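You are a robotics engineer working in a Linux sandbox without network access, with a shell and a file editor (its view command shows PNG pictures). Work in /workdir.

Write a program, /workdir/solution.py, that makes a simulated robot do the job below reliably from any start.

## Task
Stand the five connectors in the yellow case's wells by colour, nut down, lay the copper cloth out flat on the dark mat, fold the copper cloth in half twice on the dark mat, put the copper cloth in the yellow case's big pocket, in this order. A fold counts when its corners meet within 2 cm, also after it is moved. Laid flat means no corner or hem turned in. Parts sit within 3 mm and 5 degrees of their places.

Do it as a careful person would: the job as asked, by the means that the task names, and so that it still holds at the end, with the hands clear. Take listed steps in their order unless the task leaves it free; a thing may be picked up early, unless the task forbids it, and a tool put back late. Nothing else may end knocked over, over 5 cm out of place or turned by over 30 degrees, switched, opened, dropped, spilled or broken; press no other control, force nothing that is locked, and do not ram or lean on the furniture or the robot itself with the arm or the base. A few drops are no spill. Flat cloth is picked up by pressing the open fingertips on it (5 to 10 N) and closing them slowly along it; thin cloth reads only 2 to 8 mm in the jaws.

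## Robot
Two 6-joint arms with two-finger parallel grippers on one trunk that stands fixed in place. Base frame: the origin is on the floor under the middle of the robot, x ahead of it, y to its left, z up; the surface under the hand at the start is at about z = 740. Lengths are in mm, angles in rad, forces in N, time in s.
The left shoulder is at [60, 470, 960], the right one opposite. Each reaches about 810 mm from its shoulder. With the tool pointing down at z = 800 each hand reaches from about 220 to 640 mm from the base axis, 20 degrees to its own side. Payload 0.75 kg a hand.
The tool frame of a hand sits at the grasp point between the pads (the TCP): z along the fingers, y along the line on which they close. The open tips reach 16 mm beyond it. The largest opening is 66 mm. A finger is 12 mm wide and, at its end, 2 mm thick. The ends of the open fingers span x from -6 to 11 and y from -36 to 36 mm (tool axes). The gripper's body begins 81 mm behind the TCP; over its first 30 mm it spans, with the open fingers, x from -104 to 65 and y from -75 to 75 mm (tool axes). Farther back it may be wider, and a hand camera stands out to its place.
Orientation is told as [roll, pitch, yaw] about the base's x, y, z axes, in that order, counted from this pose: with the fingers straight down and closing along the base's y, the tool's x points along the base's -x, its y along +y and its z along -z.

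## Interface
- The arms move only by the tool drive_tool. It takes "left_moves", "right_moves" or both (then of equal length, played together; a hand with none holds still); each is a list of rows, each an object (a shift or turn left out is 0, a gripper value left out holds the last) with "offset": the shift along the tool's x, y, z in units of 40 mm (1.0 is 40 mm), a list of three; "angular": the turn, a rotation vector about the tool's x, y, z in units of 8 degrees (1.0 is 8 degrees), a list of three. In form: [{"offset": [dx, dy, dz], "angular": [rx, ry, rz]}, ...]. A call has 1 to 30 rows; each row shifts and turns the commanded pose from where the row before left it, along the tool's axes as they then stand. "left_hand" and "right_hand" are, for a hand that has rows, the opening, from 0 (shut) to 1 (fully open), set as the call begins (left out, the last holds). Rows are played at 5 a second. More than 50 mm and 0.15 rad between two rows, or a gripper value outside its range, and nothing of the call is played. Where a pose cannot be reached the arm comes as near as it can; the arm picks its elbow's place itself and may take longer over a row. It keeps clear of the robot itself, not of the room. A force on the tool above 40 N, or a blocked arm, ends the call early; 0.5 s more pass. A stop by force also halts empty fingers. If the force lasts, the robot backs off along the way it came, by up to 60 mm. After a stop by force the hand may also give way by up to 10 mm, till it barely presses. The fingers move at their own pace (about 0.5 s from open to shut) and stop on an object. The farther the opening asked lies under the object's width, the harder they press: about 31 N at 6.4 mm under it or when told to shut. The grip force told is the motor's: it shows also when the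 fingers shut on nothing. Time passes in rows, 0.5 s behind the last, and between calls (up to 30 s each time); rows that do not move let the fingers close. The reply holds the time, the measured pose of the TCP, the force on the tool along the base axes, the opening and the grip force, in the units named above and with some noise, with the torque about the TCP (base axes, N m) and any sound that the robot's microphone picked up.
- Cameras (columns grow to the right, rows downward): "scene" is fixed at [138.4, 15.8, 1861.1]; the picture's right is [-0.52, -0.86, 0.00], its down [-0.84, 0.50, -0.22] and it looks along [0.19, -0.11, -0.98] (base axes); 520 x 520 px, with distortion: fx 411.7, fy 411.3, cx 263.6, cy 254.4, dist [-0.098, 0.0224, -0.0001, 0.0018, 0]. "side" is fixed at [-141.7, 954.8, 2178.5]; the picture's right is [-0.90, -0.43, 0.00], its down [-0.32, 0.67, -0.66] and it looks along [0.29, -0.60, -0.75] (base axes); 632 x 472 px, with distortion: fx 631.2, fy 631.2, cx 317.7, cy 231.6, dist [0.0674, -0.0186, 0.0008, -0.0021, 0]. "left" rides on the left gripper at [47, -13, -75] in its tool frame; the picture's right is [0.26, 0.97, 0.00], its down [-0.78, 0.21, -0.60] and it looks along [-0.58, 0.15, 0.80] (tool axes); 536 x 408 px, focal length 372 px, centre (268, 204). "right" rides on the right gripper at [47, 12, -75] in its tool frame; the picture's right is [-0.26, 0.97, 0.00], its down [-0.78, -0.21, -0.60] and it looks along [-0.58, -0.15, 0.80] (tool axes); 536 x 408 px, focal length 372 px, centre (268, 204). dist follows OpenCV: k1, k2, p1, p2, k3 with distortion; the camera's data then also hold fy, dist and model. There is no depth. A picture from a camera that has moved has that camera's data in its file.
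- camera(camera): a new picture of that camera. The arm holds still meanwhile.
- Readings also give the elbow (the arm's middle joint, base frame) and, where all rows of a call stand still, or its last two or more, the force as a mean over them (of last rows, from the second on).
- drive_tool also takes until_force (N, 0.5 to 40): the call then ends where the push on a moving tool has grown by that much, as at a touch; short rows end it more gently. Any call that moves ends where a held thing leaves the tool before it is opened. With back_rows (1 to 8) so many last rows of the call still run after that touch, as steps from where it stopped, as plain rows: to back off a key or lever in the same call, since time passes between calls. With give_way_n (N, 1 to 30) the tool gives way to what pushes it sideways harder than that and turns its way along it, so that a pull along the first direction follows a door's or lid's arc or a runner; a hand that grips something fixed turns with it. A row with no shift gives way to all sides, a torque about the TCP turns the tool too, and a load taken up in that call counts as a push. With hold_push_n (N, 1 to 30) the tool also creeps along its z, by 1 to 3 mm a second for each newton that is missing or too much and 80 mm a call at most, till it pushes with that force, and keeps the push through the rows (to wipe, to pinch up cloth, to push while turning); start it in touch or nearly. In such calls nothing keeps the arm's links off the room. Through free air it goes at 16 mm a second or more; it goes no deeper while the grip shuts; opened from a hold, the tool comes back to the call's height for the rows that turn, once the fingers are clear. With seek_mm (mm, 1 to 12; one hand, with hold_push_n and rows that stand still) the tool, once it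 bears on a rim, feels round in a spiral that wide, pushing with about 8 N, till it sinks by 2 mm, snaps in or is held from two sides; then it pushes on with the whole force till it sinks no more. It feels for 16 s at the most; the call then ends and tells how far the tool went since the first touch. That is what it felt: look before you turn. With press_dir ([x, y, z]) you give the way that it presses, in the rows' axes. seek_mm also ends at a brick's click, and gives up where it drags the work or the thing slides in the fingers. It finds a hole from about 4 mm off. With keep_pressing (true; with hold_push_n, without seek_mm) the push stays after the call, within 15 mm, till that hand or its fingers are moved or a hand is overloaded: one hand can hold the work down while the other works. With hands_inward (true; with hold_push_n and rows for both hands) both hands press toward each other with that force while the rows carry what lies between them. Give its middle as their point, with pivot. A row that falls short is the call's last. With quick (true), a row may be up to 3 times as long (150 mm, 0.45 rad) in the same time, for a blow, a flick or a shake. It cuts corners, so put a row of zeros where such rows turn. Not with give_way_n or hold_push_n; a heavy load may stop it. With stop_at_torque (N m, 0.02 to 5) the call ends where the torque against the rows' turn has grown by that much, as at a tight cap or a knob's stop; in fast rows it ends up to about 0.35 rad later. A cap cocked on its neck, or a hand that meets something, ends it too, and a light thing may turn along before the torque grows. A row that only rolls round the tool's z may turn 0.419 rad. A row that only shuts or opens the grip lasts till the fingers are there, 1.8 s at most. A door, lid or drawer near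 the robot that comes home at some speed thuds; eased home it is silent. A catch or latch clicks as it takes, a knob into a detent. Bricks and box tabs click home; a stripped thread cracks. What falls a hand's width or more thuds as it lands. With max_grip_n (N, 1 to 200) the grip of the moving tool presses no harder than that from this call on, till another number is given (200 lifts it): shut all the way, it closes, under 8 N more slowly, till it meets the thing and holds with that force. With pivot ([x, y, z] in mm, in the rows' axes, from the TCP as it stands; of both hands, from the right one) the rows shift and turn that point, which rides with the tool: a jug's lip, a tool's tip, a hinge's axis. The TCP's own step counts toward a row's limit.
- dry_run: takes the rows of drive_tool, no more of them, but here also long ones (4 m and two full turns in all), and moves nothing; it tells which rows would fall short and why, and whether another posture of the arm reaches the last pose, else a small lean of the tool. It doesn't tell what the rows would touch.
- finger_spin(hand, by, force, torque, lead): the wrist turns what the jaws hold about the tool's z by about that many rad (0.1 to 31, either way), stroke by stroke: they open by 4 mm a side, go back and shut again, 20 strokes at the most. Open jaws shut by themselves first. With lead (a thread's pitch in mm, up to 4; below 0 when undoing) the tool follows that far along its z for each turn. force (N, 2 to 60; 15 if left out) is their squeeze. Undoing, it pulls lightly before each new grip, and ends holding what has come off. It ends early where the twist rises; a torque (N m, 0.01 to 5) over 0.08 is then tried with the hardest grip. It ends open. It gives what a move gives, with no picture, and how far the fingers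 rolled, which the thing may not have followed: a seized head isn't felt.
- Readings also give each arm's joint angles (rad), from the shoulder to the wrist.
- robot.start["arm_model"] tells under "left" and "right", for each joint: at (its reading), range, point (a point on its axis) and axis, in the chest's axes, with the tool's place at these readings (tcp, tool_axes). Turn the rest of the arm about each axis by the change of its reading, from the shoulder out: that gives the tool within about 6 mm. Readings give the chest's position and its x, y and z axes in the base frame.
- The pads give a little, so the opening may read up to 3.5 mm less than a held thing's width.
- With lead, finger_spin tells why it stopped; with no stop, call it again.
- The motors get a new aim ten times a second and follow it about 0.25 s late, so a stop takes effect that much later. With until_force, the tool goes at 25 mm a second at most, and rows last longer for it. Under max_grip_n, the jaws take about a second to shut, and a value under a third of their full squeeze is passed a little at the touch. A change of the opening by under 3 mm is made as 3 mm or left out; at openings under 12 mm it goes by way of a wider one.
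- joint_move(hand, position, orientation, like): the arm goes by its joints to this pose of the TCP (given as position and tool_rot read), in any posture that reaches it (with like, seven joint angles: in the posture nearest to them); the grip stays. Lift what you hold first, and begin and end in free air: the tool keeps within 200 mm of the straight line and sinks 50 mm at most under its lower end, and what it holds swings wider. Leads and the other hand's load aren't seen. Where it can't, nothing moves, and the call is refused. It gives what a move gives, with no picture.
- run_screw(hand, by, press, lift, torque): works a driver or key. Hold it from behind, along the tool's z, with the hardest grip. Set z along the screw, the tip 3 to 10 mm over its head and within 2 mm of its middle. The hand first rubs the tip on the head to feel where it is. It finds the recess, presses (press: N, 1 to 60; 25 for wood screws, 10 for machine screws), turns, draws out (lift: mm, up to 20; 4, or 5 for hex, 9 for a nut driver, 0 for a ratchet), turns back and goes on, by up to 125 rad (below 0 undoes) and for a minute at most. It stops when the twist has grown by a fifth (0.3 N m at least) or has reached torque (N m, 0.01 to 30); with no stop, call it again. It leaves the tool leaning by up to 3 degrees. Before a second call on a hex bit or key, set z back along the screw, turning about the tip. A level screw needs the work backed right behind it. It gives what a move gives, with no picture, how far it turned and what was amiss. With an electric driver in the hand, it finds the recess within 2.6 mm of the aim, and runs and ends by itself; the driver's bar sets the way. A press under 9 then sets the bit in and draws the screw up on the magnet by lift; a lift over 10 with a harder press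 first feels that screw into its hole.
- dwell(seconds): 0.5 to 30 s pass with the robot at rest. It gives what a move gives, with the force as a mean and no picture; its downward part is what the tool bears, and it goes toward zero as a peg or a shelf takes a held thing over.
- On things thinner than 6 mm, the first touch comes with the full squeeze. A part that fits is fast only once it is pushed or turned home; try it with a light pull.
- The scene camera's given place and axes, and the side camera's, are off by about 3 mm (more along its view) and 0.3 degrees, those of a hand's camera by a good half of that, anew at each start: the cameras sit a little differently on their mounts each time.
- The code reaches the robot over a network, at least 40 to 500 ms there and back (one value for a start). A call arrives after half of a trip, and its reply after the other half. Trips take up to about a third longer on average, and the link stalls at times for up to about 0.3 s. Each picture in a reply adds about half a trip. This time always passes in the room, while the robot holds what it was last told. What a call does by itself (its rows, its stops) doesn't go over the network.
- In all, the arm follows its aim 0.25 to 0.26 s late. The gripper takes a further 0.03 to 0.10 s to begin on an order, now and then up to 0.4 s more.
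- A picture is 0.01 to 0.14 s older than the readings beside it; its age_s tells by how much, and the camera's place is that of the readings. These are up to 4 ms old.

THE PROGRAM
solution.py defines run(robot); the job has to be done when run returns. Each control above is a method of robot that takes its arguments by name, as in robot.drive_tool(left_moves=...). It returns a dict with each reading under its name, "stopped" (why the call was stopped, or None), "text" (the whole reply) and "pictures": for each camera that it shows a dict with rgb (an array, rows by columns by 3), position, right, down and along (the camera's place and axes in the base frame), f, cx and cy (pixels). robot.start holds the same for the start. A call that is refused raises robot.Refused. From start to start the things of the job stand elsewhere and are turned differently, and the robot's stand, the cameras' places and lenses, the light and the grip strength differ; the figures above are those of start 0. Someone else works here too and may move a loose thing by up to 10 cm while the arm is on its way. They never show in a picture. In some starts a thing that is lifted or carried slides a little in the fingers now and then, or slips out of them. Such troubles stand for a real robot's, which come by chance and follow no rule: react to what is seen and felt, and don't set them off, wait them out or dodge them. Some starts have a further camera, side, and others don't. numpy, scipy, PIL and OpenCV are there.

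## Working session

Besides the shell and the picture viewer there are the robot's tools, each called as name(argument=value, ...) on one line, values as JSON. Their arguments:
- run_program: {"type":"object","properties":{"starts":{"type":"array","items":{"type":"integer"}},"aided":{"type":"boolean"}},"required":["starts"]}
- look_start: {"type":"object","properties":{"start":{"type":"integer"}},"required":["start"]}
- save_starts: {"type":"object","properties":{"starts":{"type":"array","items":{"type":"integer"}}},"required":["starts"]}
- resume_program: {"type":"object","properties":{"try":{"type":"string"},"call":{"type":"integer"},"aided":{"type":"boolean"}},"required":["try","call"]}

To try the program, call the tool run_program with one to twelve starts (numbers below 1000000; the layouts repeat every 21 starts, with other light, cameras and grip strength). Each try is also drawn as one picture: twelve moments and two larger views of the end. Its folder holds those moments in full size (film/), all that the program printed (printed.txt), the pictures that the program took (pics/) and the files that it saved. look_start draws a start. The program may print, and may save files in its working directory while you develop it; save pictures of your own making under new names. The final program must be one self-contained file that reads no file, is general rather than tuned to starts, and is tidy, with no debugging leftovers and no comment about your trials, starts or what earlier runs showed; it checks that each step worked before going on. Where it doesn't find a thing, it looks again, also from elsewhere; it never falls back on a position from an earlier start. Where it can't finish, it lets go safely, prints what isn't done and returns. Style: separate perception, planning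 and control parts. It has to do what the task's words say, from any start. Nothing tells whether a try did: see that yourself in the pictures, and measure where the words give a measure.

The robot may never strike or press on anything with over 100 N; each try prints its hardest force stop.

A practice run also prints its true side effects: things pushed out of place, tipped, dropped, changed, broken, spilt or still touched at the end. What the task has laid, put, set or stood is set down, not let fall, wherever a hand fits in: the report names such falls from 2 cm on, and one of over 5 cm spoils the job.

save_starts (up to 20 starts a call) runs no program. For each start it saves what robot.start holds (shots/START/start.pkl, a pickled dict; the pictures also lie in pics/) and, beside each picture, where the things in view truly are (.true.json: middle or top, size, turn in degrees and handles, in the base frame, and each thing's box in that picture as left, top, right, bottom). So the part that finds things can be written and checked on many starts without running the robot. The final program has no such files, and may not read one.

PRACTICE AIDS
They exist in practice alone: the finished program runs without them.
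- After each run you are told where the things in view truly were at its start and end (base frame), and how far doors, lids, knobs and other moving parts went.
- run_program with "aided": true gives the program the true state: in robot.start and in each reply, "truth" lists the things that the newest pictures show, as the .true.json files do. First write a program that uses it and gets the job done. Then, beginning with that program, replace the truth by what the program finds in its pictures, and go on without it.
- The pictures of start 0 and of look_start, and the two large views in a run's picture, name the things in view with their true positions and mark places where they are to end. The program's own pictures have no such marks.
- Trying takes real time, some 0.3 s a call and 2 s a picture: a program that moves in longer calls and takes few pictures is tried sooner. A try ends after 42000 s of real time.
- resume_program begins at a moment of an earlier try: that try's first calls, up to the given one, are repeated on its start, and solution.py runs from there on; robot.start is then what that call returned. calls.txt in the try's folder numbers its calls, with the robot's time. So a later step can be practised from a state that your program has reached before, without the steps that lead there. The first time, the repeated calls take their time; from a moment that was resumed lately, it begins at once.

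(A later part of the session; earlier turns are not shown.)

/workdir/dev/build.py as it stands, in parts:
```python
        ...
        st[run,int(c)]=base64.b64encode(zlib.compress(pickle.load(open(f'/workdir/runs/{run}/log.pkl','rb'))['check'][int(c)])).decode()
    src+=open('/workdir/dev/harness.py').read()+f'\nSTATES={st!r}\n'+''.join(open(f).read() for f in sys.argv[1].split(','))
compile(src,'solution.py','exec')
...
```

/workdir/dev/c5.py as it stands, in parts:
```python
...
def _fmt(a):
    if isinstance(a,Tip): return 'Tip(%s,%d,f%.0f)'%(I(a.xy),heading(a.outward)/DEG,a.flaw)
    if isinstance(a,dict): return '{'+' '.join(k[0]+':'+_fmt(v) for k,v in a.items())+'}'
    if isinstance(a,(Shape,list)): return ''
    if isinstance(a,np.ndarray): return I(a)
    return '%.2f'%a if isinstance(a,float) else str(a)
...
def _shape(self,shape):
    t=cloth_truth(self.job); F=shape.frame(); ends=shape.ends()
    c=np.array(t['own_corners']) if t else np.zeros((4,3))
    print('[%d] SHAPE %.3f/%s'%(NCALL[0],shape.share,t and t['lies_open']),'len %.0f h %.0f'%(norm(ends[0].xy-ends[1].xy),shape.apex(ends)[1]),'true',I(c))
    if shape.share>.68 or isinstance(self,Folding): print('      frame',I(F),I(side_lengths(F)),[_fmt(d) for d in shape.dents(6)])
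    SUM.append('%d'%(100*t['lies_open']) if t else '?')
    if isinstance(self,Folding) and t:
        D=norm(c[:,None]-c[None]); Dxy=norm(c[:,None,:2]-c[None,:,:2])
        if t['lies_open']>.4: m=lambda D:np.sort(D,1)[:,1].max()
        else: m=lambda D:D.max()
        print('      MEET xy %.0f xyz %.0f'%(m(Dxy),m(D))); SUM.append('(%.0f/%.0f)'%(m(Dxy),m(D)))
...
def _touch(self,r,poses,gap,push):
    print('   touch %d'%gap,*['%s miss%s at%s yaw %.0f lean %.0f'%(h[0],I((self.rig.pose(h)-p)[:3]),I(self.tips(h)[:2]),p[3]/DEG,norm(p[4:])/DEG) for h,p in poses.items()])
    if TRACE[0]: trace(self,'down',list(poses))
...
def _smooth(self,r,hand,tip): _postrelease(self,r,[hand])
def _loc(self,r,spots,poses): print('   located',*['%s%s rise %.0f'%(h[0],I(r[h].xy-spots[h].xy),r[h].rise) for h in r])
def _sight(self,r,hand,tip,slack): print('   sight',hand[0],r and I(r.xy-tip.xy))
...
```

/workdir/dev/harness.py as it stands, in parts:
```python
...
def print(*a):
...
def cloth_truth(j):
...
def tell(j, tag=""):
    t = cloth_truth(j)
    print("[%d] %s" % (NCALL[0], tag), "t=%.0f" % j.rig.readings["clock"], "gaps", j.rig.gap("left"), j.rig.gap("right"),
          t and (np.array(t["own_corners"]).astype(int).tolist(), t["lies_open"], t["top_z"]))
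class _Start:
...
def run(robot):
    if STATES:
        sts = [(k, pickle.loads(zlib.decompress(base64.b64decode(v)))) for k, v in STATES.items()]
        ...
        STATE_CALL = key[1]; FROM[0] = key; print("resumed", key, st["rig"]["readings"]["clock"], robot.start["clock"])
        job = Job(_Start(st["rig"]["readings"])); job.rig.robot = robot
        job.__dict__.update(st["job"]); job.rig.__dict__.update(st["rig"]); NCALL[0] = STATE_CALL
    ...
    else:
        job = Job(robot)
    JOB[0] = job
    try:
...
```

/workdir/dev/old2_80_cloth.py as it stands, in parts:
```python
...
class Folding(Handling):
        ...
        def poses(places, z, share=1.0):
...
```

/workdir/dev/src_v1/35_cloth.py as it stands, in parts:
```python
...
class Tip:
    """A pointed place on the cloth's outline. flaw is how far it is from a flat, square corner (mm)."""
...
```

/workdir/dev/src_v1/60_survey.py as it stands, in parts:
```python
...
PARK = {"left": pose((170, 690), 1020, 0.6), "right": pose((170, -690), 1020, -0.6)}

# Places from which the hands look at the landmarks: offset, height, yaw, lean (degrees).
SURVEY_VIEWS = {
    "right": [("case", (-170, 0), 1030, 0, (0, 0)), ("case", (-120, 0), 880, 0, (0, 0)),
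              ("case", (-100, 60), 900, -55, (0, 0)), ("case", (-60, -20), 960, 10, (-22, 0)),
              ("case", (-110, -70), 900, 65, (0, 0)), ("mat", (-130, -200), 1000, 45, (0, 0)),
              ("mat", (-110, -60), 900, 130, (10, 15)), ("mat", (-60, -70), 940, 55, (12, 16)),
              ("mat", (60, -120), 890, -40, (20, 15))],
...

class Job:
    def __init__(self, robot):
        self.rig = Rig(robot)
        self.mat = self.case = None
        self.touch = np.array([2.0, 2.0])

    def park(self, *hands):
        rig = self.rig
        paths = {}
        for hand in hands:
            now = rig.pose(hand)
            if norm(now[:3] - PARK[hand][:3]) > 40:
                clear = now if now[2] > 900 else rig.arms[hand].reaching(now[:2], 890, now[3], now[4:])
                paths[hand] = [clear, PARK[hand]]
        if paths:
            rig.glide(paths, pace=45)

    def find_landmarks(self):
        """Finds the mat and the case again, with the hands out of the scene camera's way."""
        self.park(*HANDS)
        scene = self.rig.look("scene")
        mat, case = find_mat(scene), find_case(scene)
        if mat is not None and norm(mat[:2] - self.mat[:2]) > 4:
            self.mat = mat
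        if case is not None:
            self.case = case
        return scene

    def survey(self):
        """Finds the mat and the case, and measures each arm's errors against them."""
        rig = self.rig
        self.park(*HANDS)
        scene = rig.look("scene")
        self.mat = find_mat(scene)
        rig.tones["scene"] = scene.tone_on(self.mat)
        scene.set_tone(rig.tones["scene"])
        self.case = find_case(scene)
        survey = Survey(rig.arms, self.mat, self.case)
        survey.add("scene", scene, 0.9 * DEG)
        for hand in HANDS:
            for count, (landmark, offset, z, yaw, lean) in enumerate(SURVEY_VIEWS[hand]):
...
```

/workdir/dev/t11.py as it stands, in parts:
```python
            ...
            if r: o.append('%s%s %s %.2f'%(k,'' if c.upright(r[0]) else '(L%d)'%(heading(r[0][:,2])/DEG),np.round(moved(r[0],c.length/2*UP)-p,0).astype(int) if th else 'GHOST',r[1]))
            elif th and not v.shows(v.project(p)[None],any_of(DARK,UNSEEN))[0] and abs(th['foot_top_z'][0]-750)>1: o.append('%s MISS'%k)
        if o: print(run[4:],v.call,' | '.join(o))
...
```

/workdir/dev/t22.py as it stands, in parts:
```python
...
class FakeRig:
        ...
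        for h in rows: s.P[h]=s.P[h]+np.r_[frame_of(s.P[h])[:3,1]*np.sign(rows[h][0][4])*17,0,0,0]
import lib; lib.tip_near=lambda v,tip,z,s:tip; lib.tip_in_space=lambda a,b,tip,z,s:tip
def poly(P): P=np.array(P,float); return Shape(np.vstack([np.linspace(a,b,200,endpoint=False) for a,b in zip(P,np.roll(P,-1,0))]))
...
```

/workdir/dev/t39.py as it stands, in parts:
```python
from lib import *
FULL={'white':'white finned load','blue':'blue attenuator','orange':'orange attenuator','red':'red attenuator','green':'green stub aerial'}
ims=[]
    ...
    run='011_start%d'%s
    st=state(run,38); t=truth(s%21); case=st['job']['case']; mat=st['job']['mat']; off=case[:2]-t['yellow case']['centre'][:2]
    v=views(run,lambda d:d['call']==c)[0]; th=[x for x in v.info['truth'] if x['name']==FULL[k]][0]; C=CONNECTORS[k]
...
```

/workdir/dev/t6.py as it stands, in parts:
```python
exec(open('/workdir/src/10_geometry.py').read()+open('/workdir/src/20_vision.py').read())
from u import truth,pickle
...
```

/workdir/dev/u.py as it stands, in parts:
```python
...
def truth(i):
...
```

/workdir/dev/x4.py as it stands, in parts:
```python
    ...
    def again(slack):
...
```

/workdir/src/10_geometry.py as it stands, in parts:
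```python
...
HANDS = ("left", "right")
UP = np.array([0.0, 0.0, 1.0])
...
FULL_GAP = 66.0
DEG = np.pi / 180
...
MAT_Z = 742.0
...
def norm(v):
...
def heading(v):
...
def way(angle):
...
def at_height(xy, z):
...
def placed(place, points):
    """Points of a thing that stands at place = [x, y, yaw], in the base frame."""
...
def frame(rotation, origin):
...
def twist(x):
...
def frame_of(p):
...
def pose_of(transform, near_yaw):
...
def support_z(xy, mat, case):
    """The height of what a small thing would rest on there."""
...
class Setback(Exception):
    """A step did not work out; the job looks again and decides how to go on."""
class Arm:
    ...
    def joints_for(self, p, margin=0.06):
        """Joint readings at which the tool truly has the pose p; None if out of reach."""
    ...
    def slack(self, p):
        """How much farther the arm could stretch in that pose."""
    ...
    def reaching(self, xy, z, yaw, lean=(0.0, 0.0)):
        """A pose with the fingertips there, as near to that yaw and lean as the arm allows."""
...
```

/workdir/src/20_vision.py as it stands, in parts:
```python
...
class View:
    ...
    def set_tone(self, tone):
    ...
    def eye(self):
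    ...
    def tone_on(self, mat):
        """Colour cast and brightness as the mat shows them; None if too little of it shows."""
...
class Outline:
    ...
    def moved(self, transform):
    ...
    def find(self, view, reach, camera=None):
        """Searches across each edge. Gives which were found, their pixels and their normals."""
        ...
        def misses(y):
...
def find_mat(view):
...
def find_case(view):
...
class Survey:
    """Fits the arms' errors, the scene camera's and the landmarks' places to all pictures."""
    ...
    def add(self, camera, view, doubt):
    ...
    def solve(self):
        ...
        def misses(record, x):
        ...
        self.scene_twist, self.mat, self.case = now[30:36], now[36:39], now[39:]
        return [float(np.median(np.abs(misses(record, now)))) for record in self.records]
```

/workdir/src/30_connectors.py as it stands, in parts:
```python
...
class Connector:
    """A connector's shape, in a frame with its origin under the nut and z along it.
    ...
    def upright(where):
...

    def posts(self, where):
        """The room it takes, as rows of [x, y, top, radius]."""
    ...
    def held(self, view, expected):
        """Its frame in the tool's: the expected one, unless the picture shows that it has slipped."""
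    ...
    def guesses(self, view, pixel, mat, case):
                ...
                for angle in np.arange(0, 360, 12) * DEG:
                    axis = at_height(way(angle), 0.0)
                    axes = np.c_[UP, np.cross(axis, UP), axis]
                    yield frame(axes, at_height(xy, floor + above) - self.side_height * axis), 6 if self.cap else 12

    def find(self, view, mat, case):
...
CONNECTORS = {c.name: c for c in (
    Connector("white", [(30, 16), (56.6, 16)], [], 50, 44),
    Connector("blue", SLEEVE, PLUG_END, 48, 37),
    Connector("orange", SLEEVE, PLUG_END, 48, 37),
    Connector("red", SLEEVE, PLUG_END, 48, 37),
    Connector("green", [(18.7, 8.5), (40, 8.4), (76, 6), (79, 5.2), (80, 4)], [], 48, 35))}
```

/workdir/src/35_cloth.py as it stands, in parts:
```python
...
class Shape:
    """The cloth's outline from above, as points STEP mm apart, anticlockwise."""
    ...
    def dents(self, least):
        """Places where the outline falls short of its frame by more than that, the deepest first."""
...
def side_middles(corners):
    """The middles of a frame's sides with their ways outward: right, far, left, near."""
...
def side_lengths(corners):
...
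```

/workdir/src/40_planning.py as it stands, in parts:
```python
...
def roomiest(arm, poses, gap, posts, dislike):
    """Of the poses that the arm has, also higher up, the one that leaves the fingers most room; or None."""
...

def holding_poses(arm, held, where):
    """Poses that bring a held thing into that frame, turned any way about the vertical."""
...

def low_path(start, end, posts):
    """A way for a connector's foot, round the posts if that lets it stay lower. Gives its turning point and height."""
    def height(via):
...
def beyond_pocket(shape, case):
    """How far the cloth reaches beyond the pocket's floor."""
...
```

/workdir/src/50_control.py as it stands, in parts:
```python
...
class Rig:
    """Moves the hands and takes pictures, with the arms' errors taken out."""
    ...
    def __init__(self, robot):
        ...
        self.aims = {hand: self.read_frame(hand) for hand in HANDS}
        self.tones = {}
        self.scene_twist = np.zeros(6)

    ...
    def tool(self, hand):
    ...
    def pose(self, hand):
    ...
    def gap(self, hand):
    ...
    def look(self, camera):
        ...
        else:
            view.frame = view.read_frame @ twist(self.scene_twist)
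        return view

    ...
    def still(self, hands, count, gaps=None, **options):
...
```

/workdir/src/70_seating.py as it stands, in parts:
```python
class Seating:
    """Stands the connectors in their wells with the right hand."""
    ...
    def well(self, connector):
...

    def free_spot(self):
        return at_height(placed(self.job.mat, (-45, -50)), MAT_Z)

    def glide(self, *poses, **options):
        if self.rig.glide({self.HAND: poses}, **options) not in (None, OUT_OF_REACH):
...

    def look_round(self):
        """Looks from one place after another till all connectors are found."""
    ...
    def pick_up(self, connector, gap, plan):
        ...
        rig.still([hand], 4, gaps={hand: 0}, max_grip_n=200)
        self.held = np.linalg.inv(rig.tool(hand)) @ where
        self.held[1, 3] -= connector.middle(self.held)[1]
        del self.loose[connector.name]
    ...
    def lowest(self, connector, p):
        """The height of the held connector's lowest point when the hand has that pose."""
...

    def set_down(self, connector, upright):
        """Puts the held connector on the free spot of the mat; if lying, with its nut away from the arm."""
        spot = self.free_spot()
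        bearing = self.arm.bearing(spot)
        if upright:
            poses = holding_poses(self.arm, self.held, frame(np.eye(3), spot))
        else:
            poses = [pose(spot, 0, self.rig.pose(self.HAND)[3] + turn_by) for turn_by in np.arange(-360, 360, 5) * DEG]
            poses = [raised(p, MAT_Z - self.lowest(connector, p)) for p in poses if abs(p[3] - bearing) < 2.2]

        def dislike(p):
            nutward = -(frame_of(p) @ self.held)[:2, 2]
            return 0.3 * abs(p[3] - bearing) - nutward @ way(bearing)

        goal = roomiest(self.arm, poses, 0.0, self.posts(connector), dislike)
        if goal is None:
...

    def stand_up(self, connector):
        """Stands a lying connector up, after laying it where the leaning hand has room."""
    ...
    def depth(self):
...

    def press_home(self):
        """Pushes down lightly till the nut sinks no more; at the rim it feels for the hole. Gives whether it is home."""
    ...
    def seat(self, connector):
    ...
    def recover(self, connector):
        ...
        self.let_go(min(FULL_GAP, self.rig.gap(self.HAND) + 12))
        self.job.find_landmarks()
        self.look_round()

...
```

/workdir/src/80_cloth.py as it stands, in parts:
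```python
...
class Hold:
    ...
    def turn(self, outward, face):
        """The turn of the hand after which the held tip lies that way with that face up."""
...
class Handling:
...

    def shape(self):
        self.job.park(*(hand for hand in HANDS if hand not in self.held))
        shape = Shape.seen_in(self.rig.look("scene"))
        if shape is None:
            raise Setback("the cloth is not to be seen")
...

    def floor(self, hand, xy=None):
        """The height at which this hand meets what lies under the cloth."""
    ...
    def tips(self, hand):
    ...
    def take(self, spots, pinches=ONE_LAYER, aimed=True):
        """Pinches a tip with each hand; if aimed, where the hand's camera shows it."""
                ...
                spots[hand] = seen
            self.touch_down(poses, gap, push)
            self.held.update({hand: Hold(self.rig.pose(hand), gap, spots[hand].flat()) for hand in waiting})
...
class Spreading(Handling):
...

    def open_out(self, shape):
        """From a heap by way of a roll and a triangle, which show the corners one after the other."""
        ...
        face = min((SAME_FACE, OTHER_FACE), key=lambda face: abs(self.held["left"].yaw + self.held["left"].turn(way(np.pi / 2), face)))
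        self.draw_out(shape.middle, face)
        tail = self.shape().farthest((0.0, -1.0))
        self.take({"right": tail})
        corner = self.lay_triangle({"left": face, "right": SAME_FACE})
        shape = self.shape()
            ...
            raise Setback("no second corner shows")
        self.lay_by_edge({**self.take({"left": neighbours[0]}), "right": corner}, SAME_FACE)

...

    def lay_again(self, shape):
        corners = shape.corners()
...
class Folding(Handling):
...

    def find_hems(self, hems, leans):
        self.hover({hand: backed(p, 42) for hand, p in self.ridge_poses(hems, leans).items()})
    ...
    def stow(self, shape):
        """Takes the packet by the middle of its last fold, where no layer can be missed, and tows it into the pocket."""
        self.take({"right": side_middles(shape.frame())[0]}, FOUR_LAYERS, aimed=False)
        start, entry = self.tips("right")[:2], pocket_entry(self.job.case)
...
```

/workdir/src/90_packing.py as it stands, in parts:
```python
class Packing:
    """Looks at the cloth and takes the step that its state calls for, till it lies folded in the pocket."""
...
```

```bash
cd /workdir; python3 - <<'E'
p='src/70_seating.py'; s=open(p).read()
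s=s.replace('''        self.held = np.linalg.inv(rig.tool(hand)) @ where
''','''        if connector.upright(where):
            where = frame(turn(grip[3] * UP), where[:3, 3])
        self.held = np.linalg.inv(rig.tool(hand)) @ where
''')
open(p,'w').write(s)
p='src/50_control.py'; s=open(p).read()
s=s.replace('''        else:
            view.frame = view.read_frame @ twist(self.scene_twist)''','''        elif camera == "scene":
            view.frame = view.read_frame @ twist(self.scene_twist)''')
s=s.replace('''        self.tones = {}
''','''        self.fixed_cameras = [camera for camera in ("scene", "side") if camera in robot.start.get("pictures", {})]
        self.tones = {}
''')
open(p,'w').write(s)
p='src/60_survey.py'; s=open(p).read()
a=s.index('class Job')
s=s[:a]+'''class Job:
    """What all steps share: the robot, and where the mat and the case are."""

    def __init__(self, robot):
        self.rig = Rig(robot)
        self.mat = self.case = None
        self.touch = np.array([2.0, 2.0])

    def park(self, *hands):
        """Takes the hands up and out of the fixed cameras' way."""
        rig = self.rig
        paths = {}
        for hand in hands:
            now = rig.pose(hand)
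            if norm(now[:3] - PARK[hand][:3]) > 40:
                clear = now if now[2] > 900 else rig.arms[hand].reaching(now[:2], 890, now[3], now[4:])
                paths[hand] = [clear, PARK[hand]]
        if paths:
            rig.glide(paths, pace=45)

    def overviews(self, free=HANDS):
        """Pictures of the bench from one place after another, with the free hands out of the way."""
        self.park(*free)
        for camera in self.rig.fixed_cameras:
            yield self.rig.look(camera)
        for hand in free:
            self.rig.glide({hand: [OUTLOOK[hand]]}, pace=45, rest=1)
            view = self.rig.look(hand)
            self.park(hand)
            yield view

    def first_seen(self, find, what, free=HANDS):
        for view in self.overviews(free):
            found = find(view)
            if found is not None:
                return found
        raise Setback(f"the {what} is not to be seen")

    def find_landmarks(self):
        """Finds the mat and the case again, in case they have been moved."""
        scene = next(self.overviews())
        for name, place in (("mat", find_mat(scene)), ("case", find_case(scene))):
            if place is not None and norm(place[:2] - getattr(self, name)[:2]) > 4:
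                setattr(self, name, place)

    def learn_tone(self, camera, view):
        """Takes a camera's colour cast from its first good view of the mat."""
        tone = None if camera in self.rig.tones else view.tone_on(self.mat)
        if tone:
            self.rig.tones[camera] = tone
            view.set_tone(tone)

    def survey(self):
        """Finds the mat and the case, and measures each arm's errors against them."""
        rig = self.rig
        self.mat = self.first_seen(find_mat, "mat")
        scene = rig.look("scene")
        self.learn_tone("scene", scene)
        self.case = self.first_seen(find_case, "case")
        survey = Survey(rig.arms, self.mat, self.case)
        survey.add("scene", scene, 0.9 * DEG)
        for hand in HANDS:
            doubt = 9 * DEG
            for landmark, offset, z, yaw, lean in SURVEY_VIEWS[hand]:
                goal = pose(getattr(survey, landmark)[:2] + offset, z, yaw * DEG, np.array(lean) * DEG)
                if rig.arms[hand].joints_for(goal) is None:
                    continue
                rig.glide({hand: [goal]}, pace=45, rest=1)
                view = rig.look(hand)
                self.learn_tone(hand, view)
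                if survey.add(hand, view, doubt):
                    survey.solve()
                    doubt = 2.7 * DEG
            self.park(hand)
        self.mat, self.case, rig.scene_twist = survey.mat, survey.case, survey.scene_twist
'''
s=s.replace('''
# Places from which the hands look at the landmarks''','''OUTLOOK = {"left": pose((260, 220), 1120, -0.4), "right": pose((260, -300), 1120, 0.2)}

# Places from which the hands look at the landmarks''')
open(p,'w').write(s)
p='src/20_vision.py'; s=open(p).read()
s=s.replace("        return [float(np.median(np.abs(misses(record, now)))) for record in self.records]\n","")
open(p,'w').write(s)
p='src/80_cloth.py'; s=open(p).read()
a=s.index('    def shape(self)'); b=s.index('    def floor(')
s=s[:a]+'''    def shape(self):
        return self.job.first_seen(Shape.seen_in, "cloth", [hand for hand in HANDS if hand not in self.held])

'''+s[b:]
s=s.replace('''        self.take({"right": side_middles(shape.frame())[0]}, FOUR''','''        self.job.find_landmarks()
        self.take({"right": side_middles(shape.frame())[0]}, FOUR''')
open(p,'w').write(s)
E
cat >> src/90_packing.py <<'E'


def do_job(job):
    """Gives what is not done."""
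    job.survey()
    undone = [f"the {name} connector is not in its well" for name in Seating(job).run()]
    job.find_landmarks()
    if not Packing(job).run():
        undone.append("the cloth does not lie folded twice in the pocket")
    return undone


def run(robot):
    job = Job(robot)
    try:
        undone = do_job(job)
    except (Setback, robot.Refused) as trouble:
        undone = [f"the job was broken off: {trouble}"]
        job.rig.still(HANDS, 2, gaps=dict.fromkeys(HANDS, FULL_GAP))
    job.park(*HANDS)
    print("Not done: " + "; ".join(undone) if undone else "Done.")
E
cd dev; python3 - <<'E'
s=open('harness.py').read()
s=s.replace("job.rig.robot = robot","job.rig.robot = robot; job.rig.fixed_cameras = ['scene']")
open('harness.py','w').write(s)
E
cat > c7.py <<'E'

def I(a): return str(np.rint(a).astype(int).tolist()).replace(' ','')
def F1(a): return str(np.round(np.asarray(a,float),1).tolist()).replace(' ','')
def _fmt(a):
    if isinstance(a,Tip): return 'Tip(%s,%d,f%.0f)'%(I(a.xy),heading(a.outward)/DEG,a.flaw)
    if isinstance(a,Connector): return a.name
    if isinstance(a,dict): return '{'+' '.join(k[0]+':'+_fmt(v) for k,v in a.items())+'}'
    if isinstance(a,(Shape,list)) or callable(a): return ''
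    if isinstance(a,np.ndarray): return I(a)
    return '%.2f'%a if isinstance(a,float) else str(a)
SUM=[]; LIMIT=[1e9]
class TimeUp(Exception): pass
def _wrap(cls,name,after=None,short=None,before=None):
    f=getattr(cls,name)
    def g(self,*a,**k):
        if short:
            if self.rig.readings['clock']>LIMIT[0]: raise TimeUp
            print('[%d] %s t=%d'%(NCALL[0],name.upper(),self.rig.readings['clock']),*[_fmt(x) for x in a]); SUM.append(short+(a[0].name[0] if a and isinstance(a[0],Connector) else ''))
        if before: before(self,*a,**k)
        try: r=f(self,*a,**k)
        except Setback as e:
            if short and not hasattr(e,'told'): print('   [%d] SETBACK'%NCALL[0],e); SUM.append('!'); e.told=1
            raise
        if after: after(self,r,*a,**k)
        return r
    g.__name__=name
    setattr(cls,name,g)
def corners_now(job):
    t=cloth_truth(job)
    return np.array(t['own_corners'],float) if t else None
def meet(c,strip):
    D=norm(c[:,None]-c[None]); return np.sort(D,1)[:,1].max() if strip else D.max()
def _shape(self,shape):
    t=cloth_truth(self.job); F=shape.frame()
    c=np.array(t['own_corners']) if t else np.zeros((4,3))
    print('[%d] SHAPE %.3f/%s'%(NCALL[0],shape.share,t and t['lies_open']),'true',I(c))
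    last=[s for s in ['x']+SUM if s[0] in 'DSLBFWGx'][-1]
    if shape.share>.68 or last[0] in 'FW': print('      frame',I(F),I(side_lengths(F)),[_fmt(d) for d in shape.dents(8)])
    SUM.append('%d'%(100*t['lies_open']) if t else '?')
    if last[0] in 'FW' and t:
        m=meet(c,t['lies_open']>.4); print('      MEET %.0f'%m,'beyond %.0f'%beyond_pocket(shape,self.job.case) if last=='W' else ''); SUM.append('(%.0f)'%m)
def _touch(self,r,poses,gap,push):
    print('   [%d] touch %d'%(NCALL[0],gap),*['%s miss%s at%s yaw %.0f lean %.0f'%(h[0],I((self.rig.pose(h)-p)[:3]),I(self.tips(h)[:2]),p[3]/DEG,norm(p[4:])/DEG) for h,p in poses.items()])
def _shut(self,r,hands,push,**k):
    c=''
    if isinstance(self,Folding):
        for h in hands: self.rig.look(h); c=corners_now(self.job)
    print('   [%d] gaps'%NCALL[0],[self.rig.gap(h) for h in hands],'at',[I(self.tips(h)[:2]) for h in hands],'' if c is None or len(c)==0 else I(c))
def _take(self,r,*a,**k): print('   took',_fmt(r))
def _loc(self,r,spots,poses): print('   located',*['%s%s rise %.0f'%(h[0],I(r[h].xy-spots[h].xy),r[h].rise) for h in r])
def _hems(self,r,hems,leans): c=corners_now(self.job); print('   [%d] hems'%NCALL[0],*[h[0]+I(r[h].xy-hems[h].xy) for h in r],'' if c is None else I(c))
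def _prerel(self,poses,*a,**k):
    if isinstance(self,Folding):
        self.rig.look('left' if 'left' in poses else 'scene'); c=corners_now(self.job); print('   [%d] low'%NCALL[0],[I(self.tips(h)-(0,0,744)) for h in poses],'' if c is None else I(c))
_slide=Rig.slide
def slide(self,hand,by,push):
    a=self.tool(hand)[:3,3]; n=NCALL[0]; _slide(self,hand,by,push); print('   slid',I(self.tool(hand)[:3,3]-a),'in',NCALL[0]-n)
Rig.slide=slide
_wrap(Handling,'locate',_loc); _wrap(Folding,'find_hems',_hems); _wrap(Handling,'release',before=_prerel)
_wrap(Handling,'shape',_shape); _wrap(Handling,'touch_down',_touch); _wrap(Handling,'shut',_shut); _wrap(Handling,'take',_take)
for n,s in (('open_out','O'),('lay_again','A'),('draw_out','D'),('lay_triangle','S'),('lay_by_edge','L'),('brush','B'),('fetch','G')): _wrap(Spreading,n,short=s)
for n,s in (('halve','F1'),('quarter','F2'),('stow','W')): _wrap(Folding,n,short=s)

def true_conn(job,c):
    for t in job.rig.readings.get('truth') or []:
        if t['name'].startswith(c.name): return t
def _round(self,r): print('   [%d] loose'%NCALL[0],{k:(I(w[:3,3]),'up' if w[2,2]>.9 else int(heading(-w[:2,2])/DEG),round(float(s),2)) for k,(w,s) in self.loose.items()},'seated',sorted(self.seated))
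def _picked(self,r,c,gap,plan): p=self.rig.pose('right'); print('   [%d] picked'%NCALL[0],I(p[:3]),I(p[3:]/DEG),'gap',self.rig.gap('right'),'held',F1(self.held[:3,3]))
def _aim(self,r,c): print('   [%d] aim held'%NCALL[0],F1(self.held[:3,3]),I(self.held[:2,2]/DEG),'case',F1(self.job.case[:2]),'depth %.0f'%self.depth())
def _line(self,r,c,yaw): print('   [%d] mouth'%NCALL[0],F1((self.rig.pose('right')-r)[:3]),'yaw',int(yaw/DEG))
def _press(self,r): print('   [%d] pressed depth %.1f'%(NCALL[0],self.depth())); SUM.extend(['p']*(not r))
def _carried(self,r,c,goal): print('   [%d] carried, low %.0f'%(NCALL[0],self.lowest(c,self.rig.pose('right'))))
def _seat(self,r,c): t=true_conn(self.job,c); print('   truth',t and (t['centre'],t.get('foot_top_z')),'well',I(self.well(c)))
_wrap(Seating,'look_round',_round); _wrap(Seating,'pick_up',_picked); _wrap(Seating,'aim',_aim); _wrap(Seating,'line_up',_line); _wrap(Seating,'press_home',_press); _wrap(Seating,'carry',_carried)
_wrap(Seating,'seat',_seat,short='s'); _wrap(Seating,'stand_up',short='u'); _wrap(Seating,'set_down',short='d')
E
cat > e40.py <<'E'
def experiment(job):
    LIMIT[0]=1000
    try:
        job.survey(); print('mat',job.mat,'case',job.case)
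        SUM.append('LEFT%s t%d|'%(Seating(job).run(),job.rig.readings['clock'])); job.find_landmarks()
        SUM.append('END%d'%Packing(job).run())
    except TimeUp: SUM.append('TIME')
    finally: builtins.print(*SUM,'t%d'%job.rig.readings['clock'])
E
cat > t40.py <<'E'
# offline run of the seating with a fake rig
exec(open('t22.py').read().split("import lib;")[0])
FakeRig.drive=lambda *a,**k:None; FakeRig.gap=lambda s,h:18.
import lib; lib.case_near=lambda v,g:g; Connector.held=lambda s,v,e:e; Connector.in_well=lambda s,v,w:1
Seating.spot=lambda s,c:s.loose[c.name][0]; Seating.press_home=lambda s:True
def mk(mat):
    j=Job.__new__(Job); j.rig=FakeRig(); j.mat=np.r_[mat,0.]; j.case=j.rig.case=j.mat+(5,-345,0); return j
def rep(j,tag):
    L=j.rig.log; print(tag,'bad',sum(l[1] for l in L),'jump',max(l[2] for l in L)); j.rig.log=[]
    return L
FULL={'white':'white finned load','blue':'blue attenuator','orange':'orange attenuator','red':'red attenuator','green':'green stub aerial'}
if 'S' in sys.argv:
  for s in range(21):
    t=truth(s)
    if not t: continue
    j=mk(np.array(t['yellow case']['centre'][:2])-(5,-345)); S=Seating(j); S.loose={k:(frame(np.eye(3),np.r_[t[n]['centre'][:2],740]),1) for k,n in FULL.items() if n in t}
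    o=[]; f=lib.low_path
    def lp(*a): r=f(*a); o.append(int(r[1])); return r
    lib.low_path=lp
    for k in list(S.loose):
        try: S.seat(CONNECTORS[k])
        except Setback as e: print(s,k,e)
    lib.low_path=f; rep(j,(s,o))
if 'L' in sys.argv:
  rng=np.random.default_rng(1)
  for i in range(40):
    j=mk(((430,-30),(480,-80),(480,20))[i%3]); S=Seating(j); k=list(FULL)[i%5]; C=CONNECTORS[k]; xy=j.case[:2]+rng.uniform((-215,-200),(0,160)); a=rng.uniform(-3.14,3.14)
    axis=at_height(way(a),0.); S.loose={k:(frame(np.c_[UP,np.cross(axis,UP),axis],at_height(xy,support_z(xy,j.mat,j.case)+C.radius)-C.side_height*axis),1)}; o=[]
    try:
        for n in range(4):
            if C.upright(S.loose[k][0]): break
            S.stand_up(C); w=S.loose[k][0]; o.append((w[:3,3].round().tolist(),w[:3,2].round(2).tolist()))
    except Setback as e: o.append(str(e))
    L=rep(j,(k,(xy).round().tolist(),round(a/DEG),len(o),o[-1]))
    if str(i) in sys.argv:
        for l in L: print('    ',str(l[1:]).replace(' ',''))
E
python3 t40.py S L 3 2>&1 | cut -c1-170
```

```text
(0, [792, 792, 824, 824, 824]) bad 0 jump 9
(1, [792, 792, 792, 792, 824]) bad 0 jump 8
(2, [792, 792, 814, 824, 824]) bad 0 jump 11
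(3, [792, 792, 792, 792, 824]) bad 0 jump 13
(4, [792, 792, 792, 824, 824]) bad 0 jump 10
(5, [792, 792, 814, 824, 824]) bad 0 jump 15
(6, [792, 792, 824, 792, 824]) bad 0 jump 14
(7, [792, 792, 814, 824, 824]) bad 0 jump 13
(8, [792, 792, 792, 824, 824]) bad 0 jump 9
(9, [792, 792, 792, 824, 824]) bad 0 jump 12
(10, [814, 792, 824, 824, 824]) bad 0 jump 10
(11, [792, 792, 824, 824, 824]) bad 0 jump 9
(12, [792, 792, 824, 792, 824]) bad 0 jump 9
(13, [792, 792, 824, 792, 824]) bad 0 jump 10
(14, [792, 792, 824, 792, 824]) bad 0 jump 10
(15, [792, 792, 824, 824, 824]) bad 0 jump 8
(16, [792, 792, 814, 792, 824]) bad 0 jump 13
(17, [792, 792, 814, 824, 824]) bad 0 jump 15
(18, [792, 792, 824, 824, 824]) bad 0 jump 9
(19, [792, 792, 792, 792, 824]) bad 0 jump 11
(20, [792, 838, 824, 824, 824]) bad 0 jump 11
('white', [330.0, -233.0], -128, 4, ([412.0, -48.0, 772.0], [-0.61, -0.73, -0.29])) bad 0 jump 25
('blue', [474.0, -513.0], -28, 2, ([435.0, -130.0, 740.0], [0.0, 0.0, 1.0])) bad 1 jump 33
('orange', [448.0, -378.0], 18, 2, ([435.0, -30.0, 740.0], [0.0, 0.0, 1.0])) bad 0 jump 31
('red', [226.0, -304.0], 14, 2, ([385.0, -80.0, 740.0], [0.0, 0.0, 1.0])) bad 13 jump 32
     (0,0,319,{'r':([170,-690,260],[-34,0,0])})
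     (0,17,71,{'r':([258,-296,108],[14,-17,-4])})
     (0,2,42,{'r':([237,-301,37],[14,-17,-4])})
     (0,0,34,{'r':([234,-302,27],[14,-17,-4])})
     (0,0,27,{'r':([232,-302,21],[14,-17,-4])})
     (0,0,20,{'r':([230,-303,14],[14,-17,-4])})
     (0,0,13,{'r':([228,-303,7],[14,-17,-4])})
     (0,0,6,{'r':([226,-304,0],[14,-17,-4])})
     (0,2,13,{'r':([226,-304,65],[14,-17,-4])})
     (0,9,52,{'r':([305,-192,64],[94,-8,-2])})
     (0,9,95,{'r':([385,-80,70],[174,0,0])})
     (0,0,121,{'r':([385,-80,41],[174,0,0])})
     (0,0,111,{'r':([385,-80,31],[174,0,0])})
     (0,0,102,{'r':([385,-80,22],[174,0,0])})
     (0,0,96,{'r':([385,-80,16],[174,0,0])})
     (0,0,91,{'r':([385,-80,11],[174,0,0])})
     (0,1,98,{'r':([385,-80,66],[174,0,0])})
     (0,1,152,{'r':([385,-80,112],[174,0,0])})
     (0,0,192,{'r':([385,-80,112],[174,0,0])})
     (0,32,97,{'r':([311,-72,84],[-6,47,-5])})
     (0,1,56,{'r':([355,-77,43],[-6,47,-5])})
     (0,0,49,{'r':([362,-77,36],[-6,47,-5])})
     (0,0,43,{'r':([368,-78,31],[-6,47,-5])})
     (0,0,38,{'r':([374,-79,25],[-6,47,-5])})
     (0,0,32,{'r':([381,-80,19],[-6,47,-5])})
     (0,0,26,{'r':([387,-80,13],[-6,47,-5])})
     (0,1,34,{'r':([387,-80,78],[-6,47,-5])})
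     (0,11,97,{'r':([386,-82,80],[34,20,-15])})
     (0,9,134,{'r':([384,-83,91],[75,-7,-25])})
     (0,1,106,{'r':([384,-83,62],[75,-7,-25])})
     (0,0,96,{'r':([384,-83,52],[75,-7,-25])})
     (0,0,87,{'r':([384,-83,43],[75,-7,-25])})
     (0,0,81,{'r':([384,-83,37],[75,-7,-25])})
     (0,0,76,{'r':([384,-83,32],[75,-7,-25])})
     (5,4,82,{'r':([390,-60,82],[75,-7,-25])})
     (8,0,130,{'r':([390,-60,114],[75,-7,-25])})
('green', [341.0, -341.0], -71, 4, ([460.0, -106.0, 756.0], [-0.72, -0.69, -0.1])) bad 0 jump 16
('white', [368.0, -477.0], -35, 2, ([435.0, -30.0, 740.0], [0.0, 0.0, 1.0])) bad 0 jump 32
('blue', [264.0, -481.0], 90, 4, ([409.0, -52.0, 750.0], [-0.64, -0.77, 0.0])) bad 0 jump 16
('orange', [330.0, -450.0], 173, 4, ([462.0, -105.0, 750.0], [-0.73, -0.68, 0.0])) bad 0 jump 10
('red', [477.0, -264.0], 15, 2, ([435.0, -30.0, 740.0], [0.0, -0.0, 1.0])) bad 0 jump 32
('green', [280.0, -517.0], 169, 4, ([408.0, -54.0, 748.0], [-0.66, -0.75, 0.1])) bad 0 jump 9
('white', [381.0, -583.0], 44, 2, ([435.0, -130.0, 740.0], [0.0, -0.0, 1.0])) bad 0 jump 32
('blue', [437.0, -304.0], 150, 4, ([458.0, -3.0, 766.0], [-0.61, -0.73, -0.3])) bad 0 jump 15
('orange', [229.0, -385.0], -15, 2, ([385.0, -80.0, 740.0], [-0.0, -0.0, 1.0])) bad 13 jump 33
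('red', [283.0, -394.0], 127, 4, ([463.0, -105.0, 750.0], [-0.74, -0.67, 0.0])) bad 0 jump 15
('green', [397.0, -431.0], 122, 4, ([457.0, -5.0, 772.0], [-0.63, -0.72, -0.29])) bad 0 jump 14
('white', [330.0, -391.0], 91, 2, ([385.0, -80.0, 740.0], [0.0, 0.0, 1.0])) bad 12 jump 33
('blue', [302.0, -330.0], 66, 2, ([435.0, -130.0, 740.0], [0.0, -0.0, 1.0])) bad 0 jump 32
('orange', [439.0, -456.0], 109, 4, ([458.0, -3.0, 766.0], [-0.63, -0.72, -0.3])) bad 0 jump 14
('red', [261.0, -546.0], 128, 4, ([410.0, -53.0, 750.0], [-0.67, -0.74, 0.0])) bad 0 jump 9
('green', [455.0, -309.0], -10, 2, ([435.0, -130.0, 740.0], [0.0, -0.0, 1.0])) bad 12 jump 32
('white', [329.0, -522.0], 52, 2, ([435.0, -30.0, 740.0], [0.0, -0.0, 1.0])) bad 0 jump 31
('blue', [375.0, -274.0], -78, 4, ([408.0, -51.0, 750.0], [-0.62, -0.78, 0.0])) bad 0 jump 17
('orange', [316.0, -395.0], 110, 4, ([461.0, -106.0, 750.0], [-0.7, -0.65, 0.29])) bad 0 jump 26
('red', [477.0, -471.0], -6, 2, ([435.0, -30.0, 740.0], [0.0, -0.0, 1.0])) bad 0 jump 32
('green', [412.0, -423.0], 32, 2, ([385.0, -80.0, 740.0], [-0.0, 0.0, 1.0])) bad 12 jump 32
('white', [275.0, -383.0], 151, 4, ([468.0, -101.0, 756.0], [-0.76, -0.65, 0.0])) bad 0 jump 13
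('blue', [448.0, -206.0], 58, 2, ([435.0, -30.0, 740.0], [-0.0, 0.0, 1.0])) bad 0 jump 31
('orange', [273.0, -298.0], -104, 4, ([409.0, -54.0, 766.0], [-0.64, -0.71, -0.29])) bad 0 jump 19
('red', [449.0, -602.0], 117, 4, ([462.0, -105.0, 750.0], [-0.74, -0.67, 0.0])) bad 0 jump 12
('green', [305.0, -390.0], -66, 2, ([435.0, -30.0, 740.0], [0.0, -0.0, 1.0])) bad 0 jump 31
('white', [369.0, -511.0], -37, 2, ([385.0, -80.0, 740.0], [-0.0, 0.0, 1.0])) bad 9 jump 32
('blue', [271.0, -531.0], -28, 2, ([435.0, -130.0, 740.0], [0.0, -0.0, 1.0])) bad 0 jump 33
('orange', [293.0, -297.0], -43, 2, ([435.0, -30.0, 740.0], [0.0, -0.0, 1.0])) bad 0 jump 31
('red', [376.0, -340.0], -25, 2, ([385.0, -80.0, 740.0], [0.0, 0.0, 1.0])) bad 13 jump 33
('green', [456.0, -397.0], 112, 4, ([461.0, -107.0, 748.0], [-0.75, -0.66, 0.0])) bad 0 jump 17
('white', [343.0, -329.0], -109, 4, ([462.0, 3.0, 756.0], [-0.62, -0.76, 0.2])) bad 0 jump 12
('blue', [434.0, -487.0], -87, 2, ([385.0, -80.0, 740.0], [-0.0, 0.0, 1.0])) bad 0 jump 32
('orange', [286.0, -532.0], 95, 4, ([461.0, -104.0, 750.0], [-0.71, -0.7, 0.0])) bad 0 jump 13
('red', [420.0, -479.0], -45, 2, ([435.0, -30.0, 740.0], [0.0, -0.0, 1.0])) bad 0 jump 32
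('green', [310.0, -336.0], -16, 2, ([385.0, -80.0, 740.0], [0.0, -0.0, 1.0])) bad 13 jump 32
```

```bash
cd /workdir; python3 - <<'E'
p='src/70_seating.py'; s=open(p).read()
a=s.index('    def set_down('); b=s.index('        goal = roomiest(self.arm, poses, 0.0')
s=s[:a]+'''    def set_down(self, connector, upright):
        """Puts the held connector on a free spot of the mat; if lying, across the arm's line, as it is best taken again."""
        spot = at_height(placed(self.job.mat, (-35, -80)), MAT_Z)
        bearing = self.arm.bearing(spot)
        where = frame(np.eye(3), spot) if upright else connector.lying(spot, 0.0)
        poses = [p for p in holding_poses(self.arm, self.held, where, connector.side_height) if abs(p[3] - bearing) < 2.3]

        def dislike(p):
            nutward = -(frame_of(p) @ self.held)[:2, 2]
            return 0.2 * abs(p[3] - bearing) - min(self.arm.slack(p), 70) / 20 - 2 * nutward @ way(bearing - 1.2)

'''+s[b:]
a=s.index('    def free_spot'); b=s.index('    def glide')
s=s[:a]+s[b:]
open(p,'w').write(s)
p='src/40_planning.py'; s=open(p).read()
a=s.index('def holding_poses'); b=s.index('def low_path')
s=s[:a]+'''def holding_poses(arm, held, where, height=0.0):
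    """Poses that bring a held thing into that frame, turned any way about the vertical through it at that height."""
    pivot = frame(np.eye(3), moved(where, height * UP))
    return [pose_of(pivot @ twist(np.r_[yaw * UP, 0, 0, 0]) @ np.linalg.inv(pivot) @ where @ np.linalg.inv(held),
                    arm.bearing(pivot[:2, 3])) for yaw in np.arange(0, 360, 5) * DEG]


'''+s[b:]
open(p,'w').write(s)
p='src/30_connectors.py'; s=open(p).read()
s=s.replace('''                    axis = at_height(way(angle), 0.0)
                    axes = np.c_[UP, np.cross(axis, UP), axis]
                    yield frame(axes, at_height(xy, floor + above) - self.side_height * axis), 6 if self.cap else 12
''','''                    yield self.lying(at_height(xy, floor), angle), 6 if self.cap else 12
''')
s=s.replace('''    def posts(self, where):''','''    def lying(self, spot, angle):
        """Its frame when it lies with its middle over that spot of the floor."""
        axis = at_height(way(angle), 0.0)
        return frame(np.c_[UP, np.cross(axis, UP), axis], spot + self.radius * UP - self.side_height * axis)

    def posts(self, where):''')
open(p,'w').write(s)
E
cd dev; python3 t40.py L 7 2>&1 | cut -c1-150 | awk 'NR<75'
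```

```text
('white', [330.0, -233.0], -128, 2, ([395.0, -110.0, 740.0], [0.0, -0.0, 1.0])) bad 0 jump 25
('blue', [474.0, -513.0], -28, 2, ([445.0, -160.0, 740.0], [0.0, 0.0, 1.0])) bad 0 jump 34
('orange', [448.0, -378.0], 18, 2, ([445.0, -60.0, 740.0], [-0.0, -0.0, 1.0])) bad 0 jump 28
('red', [226.0, -304.0], 14, 2, ([395.0, -110.0, 740.0], [-0.0, -0.0, 1.0])) bad 0 jump 27
('green', [341.0, -341.0], -71, 2, ([445.0, -160.0, 740.0], [0.0, 0.0, 1.0])) bad 0 jump 16
('white', [368.0, -477.0], -35, 2, ([445.0, -60.0, 740.0], [0.0, -0.0, 1.0])) bad 0 jump 30
('blue', [264.0, -481.0], 90, 2, ([395.0, -110.0, 740.0], [-0.0, 0.0, 1.0])) bad 0 jump 16
('orange', [330.0, -450.0], 173, 2, ([445.0, -160.0, 740.0], [-0.0, 0.0, 1.0])) bad 0 jump 10
     (0,0,316,{'r':([170,-690,260],[-34,0,0])})
     (0,10,66,{'r':([330,-452,112],[-7,0,0])})
     (0,2,19,{'r':([330,-452,38],[-7,0,0])})
     (0,0,17,{'r':([330,-452,28],[-7,0,0])})
     (0,0,12,{'r':([330,-452,21],[-7,0,0])})
     (0,0,7,{'r':([330,-452,13],[-7,0,0])})
     (0,0,4,{'r':([330,-452,6],[-7,0,0])})
     (0,0,3,{'r':([330,-452,-2],[-7,0,0])})
     (0,2,5,{'r':([330,-452,64],[-7,0,0])})
     (0,5,8,{'r':([388,-306,58],[-16,0,0])})
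     (0,5,39,{'r':([445,-160,58],[-25,0,0])})
     (0,0,108,{'r':([445,-160,28],[-25,0,0])})
     (0,0,98,{'r':([445,-160,18],[-25,0,0])})
     (0,0,90,{'r':([445,-160,10],[-25,0,0])})
     (0,0,84,{'r':([445,-160,4],[-25,0,0])})
     (0,0,78,{'r':([445,-160,-2],[-25,0,0])})
     (0,1,85,{'r':([445,-160,54],[-25,0,0])})
     (0,1,139,{'r':([445,-160,112],[-25,0,0])})
     (0,0,176,{'r':([445,-160,112],[-25,0,0])})
     (0,9,94,{'r':([369,-125,81],[-25,43,-20])})
     (0,1,43,{'r':([418,-148,30],[-25,43,-20])})
     (0,0,36,{'r':([425,-151,23],[-25,43,-20])})
     (0,0,31,{'r':([430,-153,18],[-25,43,-20])})
     (0,0,26,{'r':([435,-155,13],[-25,43,-20])})
     (0,0,21,{'r':([440,-158,8],[-25,43,-20])})
     (0,0,16,{'r':([445,-160,3],[-25,43,-20])})
     (0,1,24,{'r':([445,-160,68],[-25,43,-20])})
     (0,8,91,{'r':([444,-159,72],[-35,6,5])})
     (0,7,92,{'r':([443,-158,92],[-45,-30,30])})
     (0,0,63,{'r':([443,-158,63],[-45,-30,30])})
     (0,0,53,{'r':([443,-158,53],[-45,-30,30])})
     (0,0,44,{'r':([443,-158,44],[-45,-30,30])})
     (0,0,38,{'r':([443,-158,38],[-45,-30,30])})
     (0,0,33,{'r':([443,-158,33],[-45,-30,30])})
     (0,1,38,{'r':([469,-184,73],[-45,-30,30])})
     (0,1,78,{'r':([469,-184,116],[-45,-30,30])})
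('red', [477.0, -264.0], 15, 2, ([445.0, -60.0, 740.0], [-0.0, -0.0, 1.0])) bad 0 jump 28
('green', [280.0, -517.0], 169, 2, ([395.0, -110.0, 740.0], [-0.0, 0.0, 1.0])) bad 0 jump 10
('white', [381.0, -583.0], 44, 2, ([445.0, -160.0, 740.0], [-0.0, 0.0, 1.0])) bad 0 jump 32
('blue', [437.0, -304.0], 150, 3, ([445.0, -60.0, 740.0], [-0.0, 0.0, 1.0])) bad 0 jump 28
('orange', [229.0, -385.0], -15, 2, ([395.0, -110.0, 740.0], [-0.0, 0.0, 1.0])) bad 0 jump 28
('red', [283.0, -394.0], 127, 2, ([445.0, -160.0, 740.0], [0.0, -0.0, 1.0])) bad 0 jump 15
('green', [397.0, -431.0], 122, 2, ([445.0, -60.0, 740.0], [-0.0, -0.0, 1.0])) bad 0 jump 12
('white', [330.0, -391.0], 91, 2, ([395.0, -110.0, 740.0], [0.0, 0.0, 1.0])) bad 0 jump 32
('blue', [302.0, -330.0], 66, 2, ([445.0, -160.0, 740.0], [0.0, 0.0, 1.0])) bad 0 jump 32
('orange', [439.0, -456.0], 109, 3, ([445.0, -60.0, 740.0], [0.0, -0.0, 1.0])) bad 0 jump 28
('red', [261.0, -546.0], 128, 2, ([395.0, -110.0, 740.0], [-0.0, 0.0, 1.0])) bad 0 jump 9
('green', [455.0, -309.0], -10, 2, ([445.0, -160.0, 740.0], [0.0, -0.0, 1.0])) bad 0 jump 29
('white', [329.0, -522.0], 52, 2, ([445.0, -60.0, 740.0], [-0.0, -0.0, 1.0])) bad 0 jump 28
('blue', [375.0, -274.0], -78, 2, ([395.0, -110.0, 740.0], [-0.0, 0.0, 1.0])) bad 0 jump 17
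('orange', [316.0, -395.0], 110, 2, ([445.0, -160.0, 740.0], [-0.0, -0.0, 1.0])) bad 0 jump 26
('red', [477.0, -471.0], -6, 2, ([445.0, -60.0, 740.0], [0.0, -0.0, 1.0])) bad 0 jump 33
('green', [412.0, -423.0], 32, 2, ([395.0, -110.0, 740.0], [-0.0, 0.0, 1.0])) bad 0 jump 30
('white', [275.0, -383.0], 151, 2, ([445.0, -160.0, 740.0], [-0.0, -0.0, 1.0])) bad 0 jump 13
('blue', [448.0, -206.0], 58, 2, ([445.0, -60.0, 740.0], [-0.0, -0.0, 1.0])) bad 0 jump 28
('orange', [273.0, -298.0], -104, 2, ([395.0, -110.0, 740.0], [0.0, -0.0, 1.0])) bad 0 jump 19
('red', [449.0, -602.0], 117, 2, ([445.0, -160.0, 740.0], [-0.0, 0.0, 1.0])) bad 0 jump 12
('green', [305.0, -390.0], -66, 3, ([445.0, -60.0, 740.0], [0.0, -0.0, 1.0])) bad 0 jump 28
('white', [369.0, -511.0], -37, 2, ([395.0, -110.0, 740.0], [-0.0, 0.0, 1.0])) bad 0 jump 30
('blue', [271.0, -531.0], -28, 2, ([445.0, -160.0, 740.0], [-0.0, 0.0, 1.0])) bad 0 jump 30
('orange', [293.0, -297.0], -43, 3, ([445.0, -60.0, 740.0], [-0.0, -0.0, 1.0])) bad 0 jump 28
('red', [376.0, -340.0], -25, 2, ([395.0, -110.0, 740.0], [0.0, 0.0, 1.0])) bad 0 jump 27
('green', [456.0, -397.0], 112, 2, ([445.0, -160.0, 740.0], [-0.0, -0.0, 1.0])) bad 0 jump 17
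('white', [343.0, -329.0], -109, 2, ([445.0, -60.0, 740.0], [0.0, -0.0, 1.0])) bad 0 jump 12
('blue', [434.0, -487.0], -87, 2, ([395.0, -110.0, 740.0], [-0.0, 0.0, 1.0])) bad 0 jump 32
('orange', [286.0, -532.0], 95, 2, ([445.0, -160.0, 740.0], [-0.0, 0.0, 1.0])) bad 0 jump 13
```

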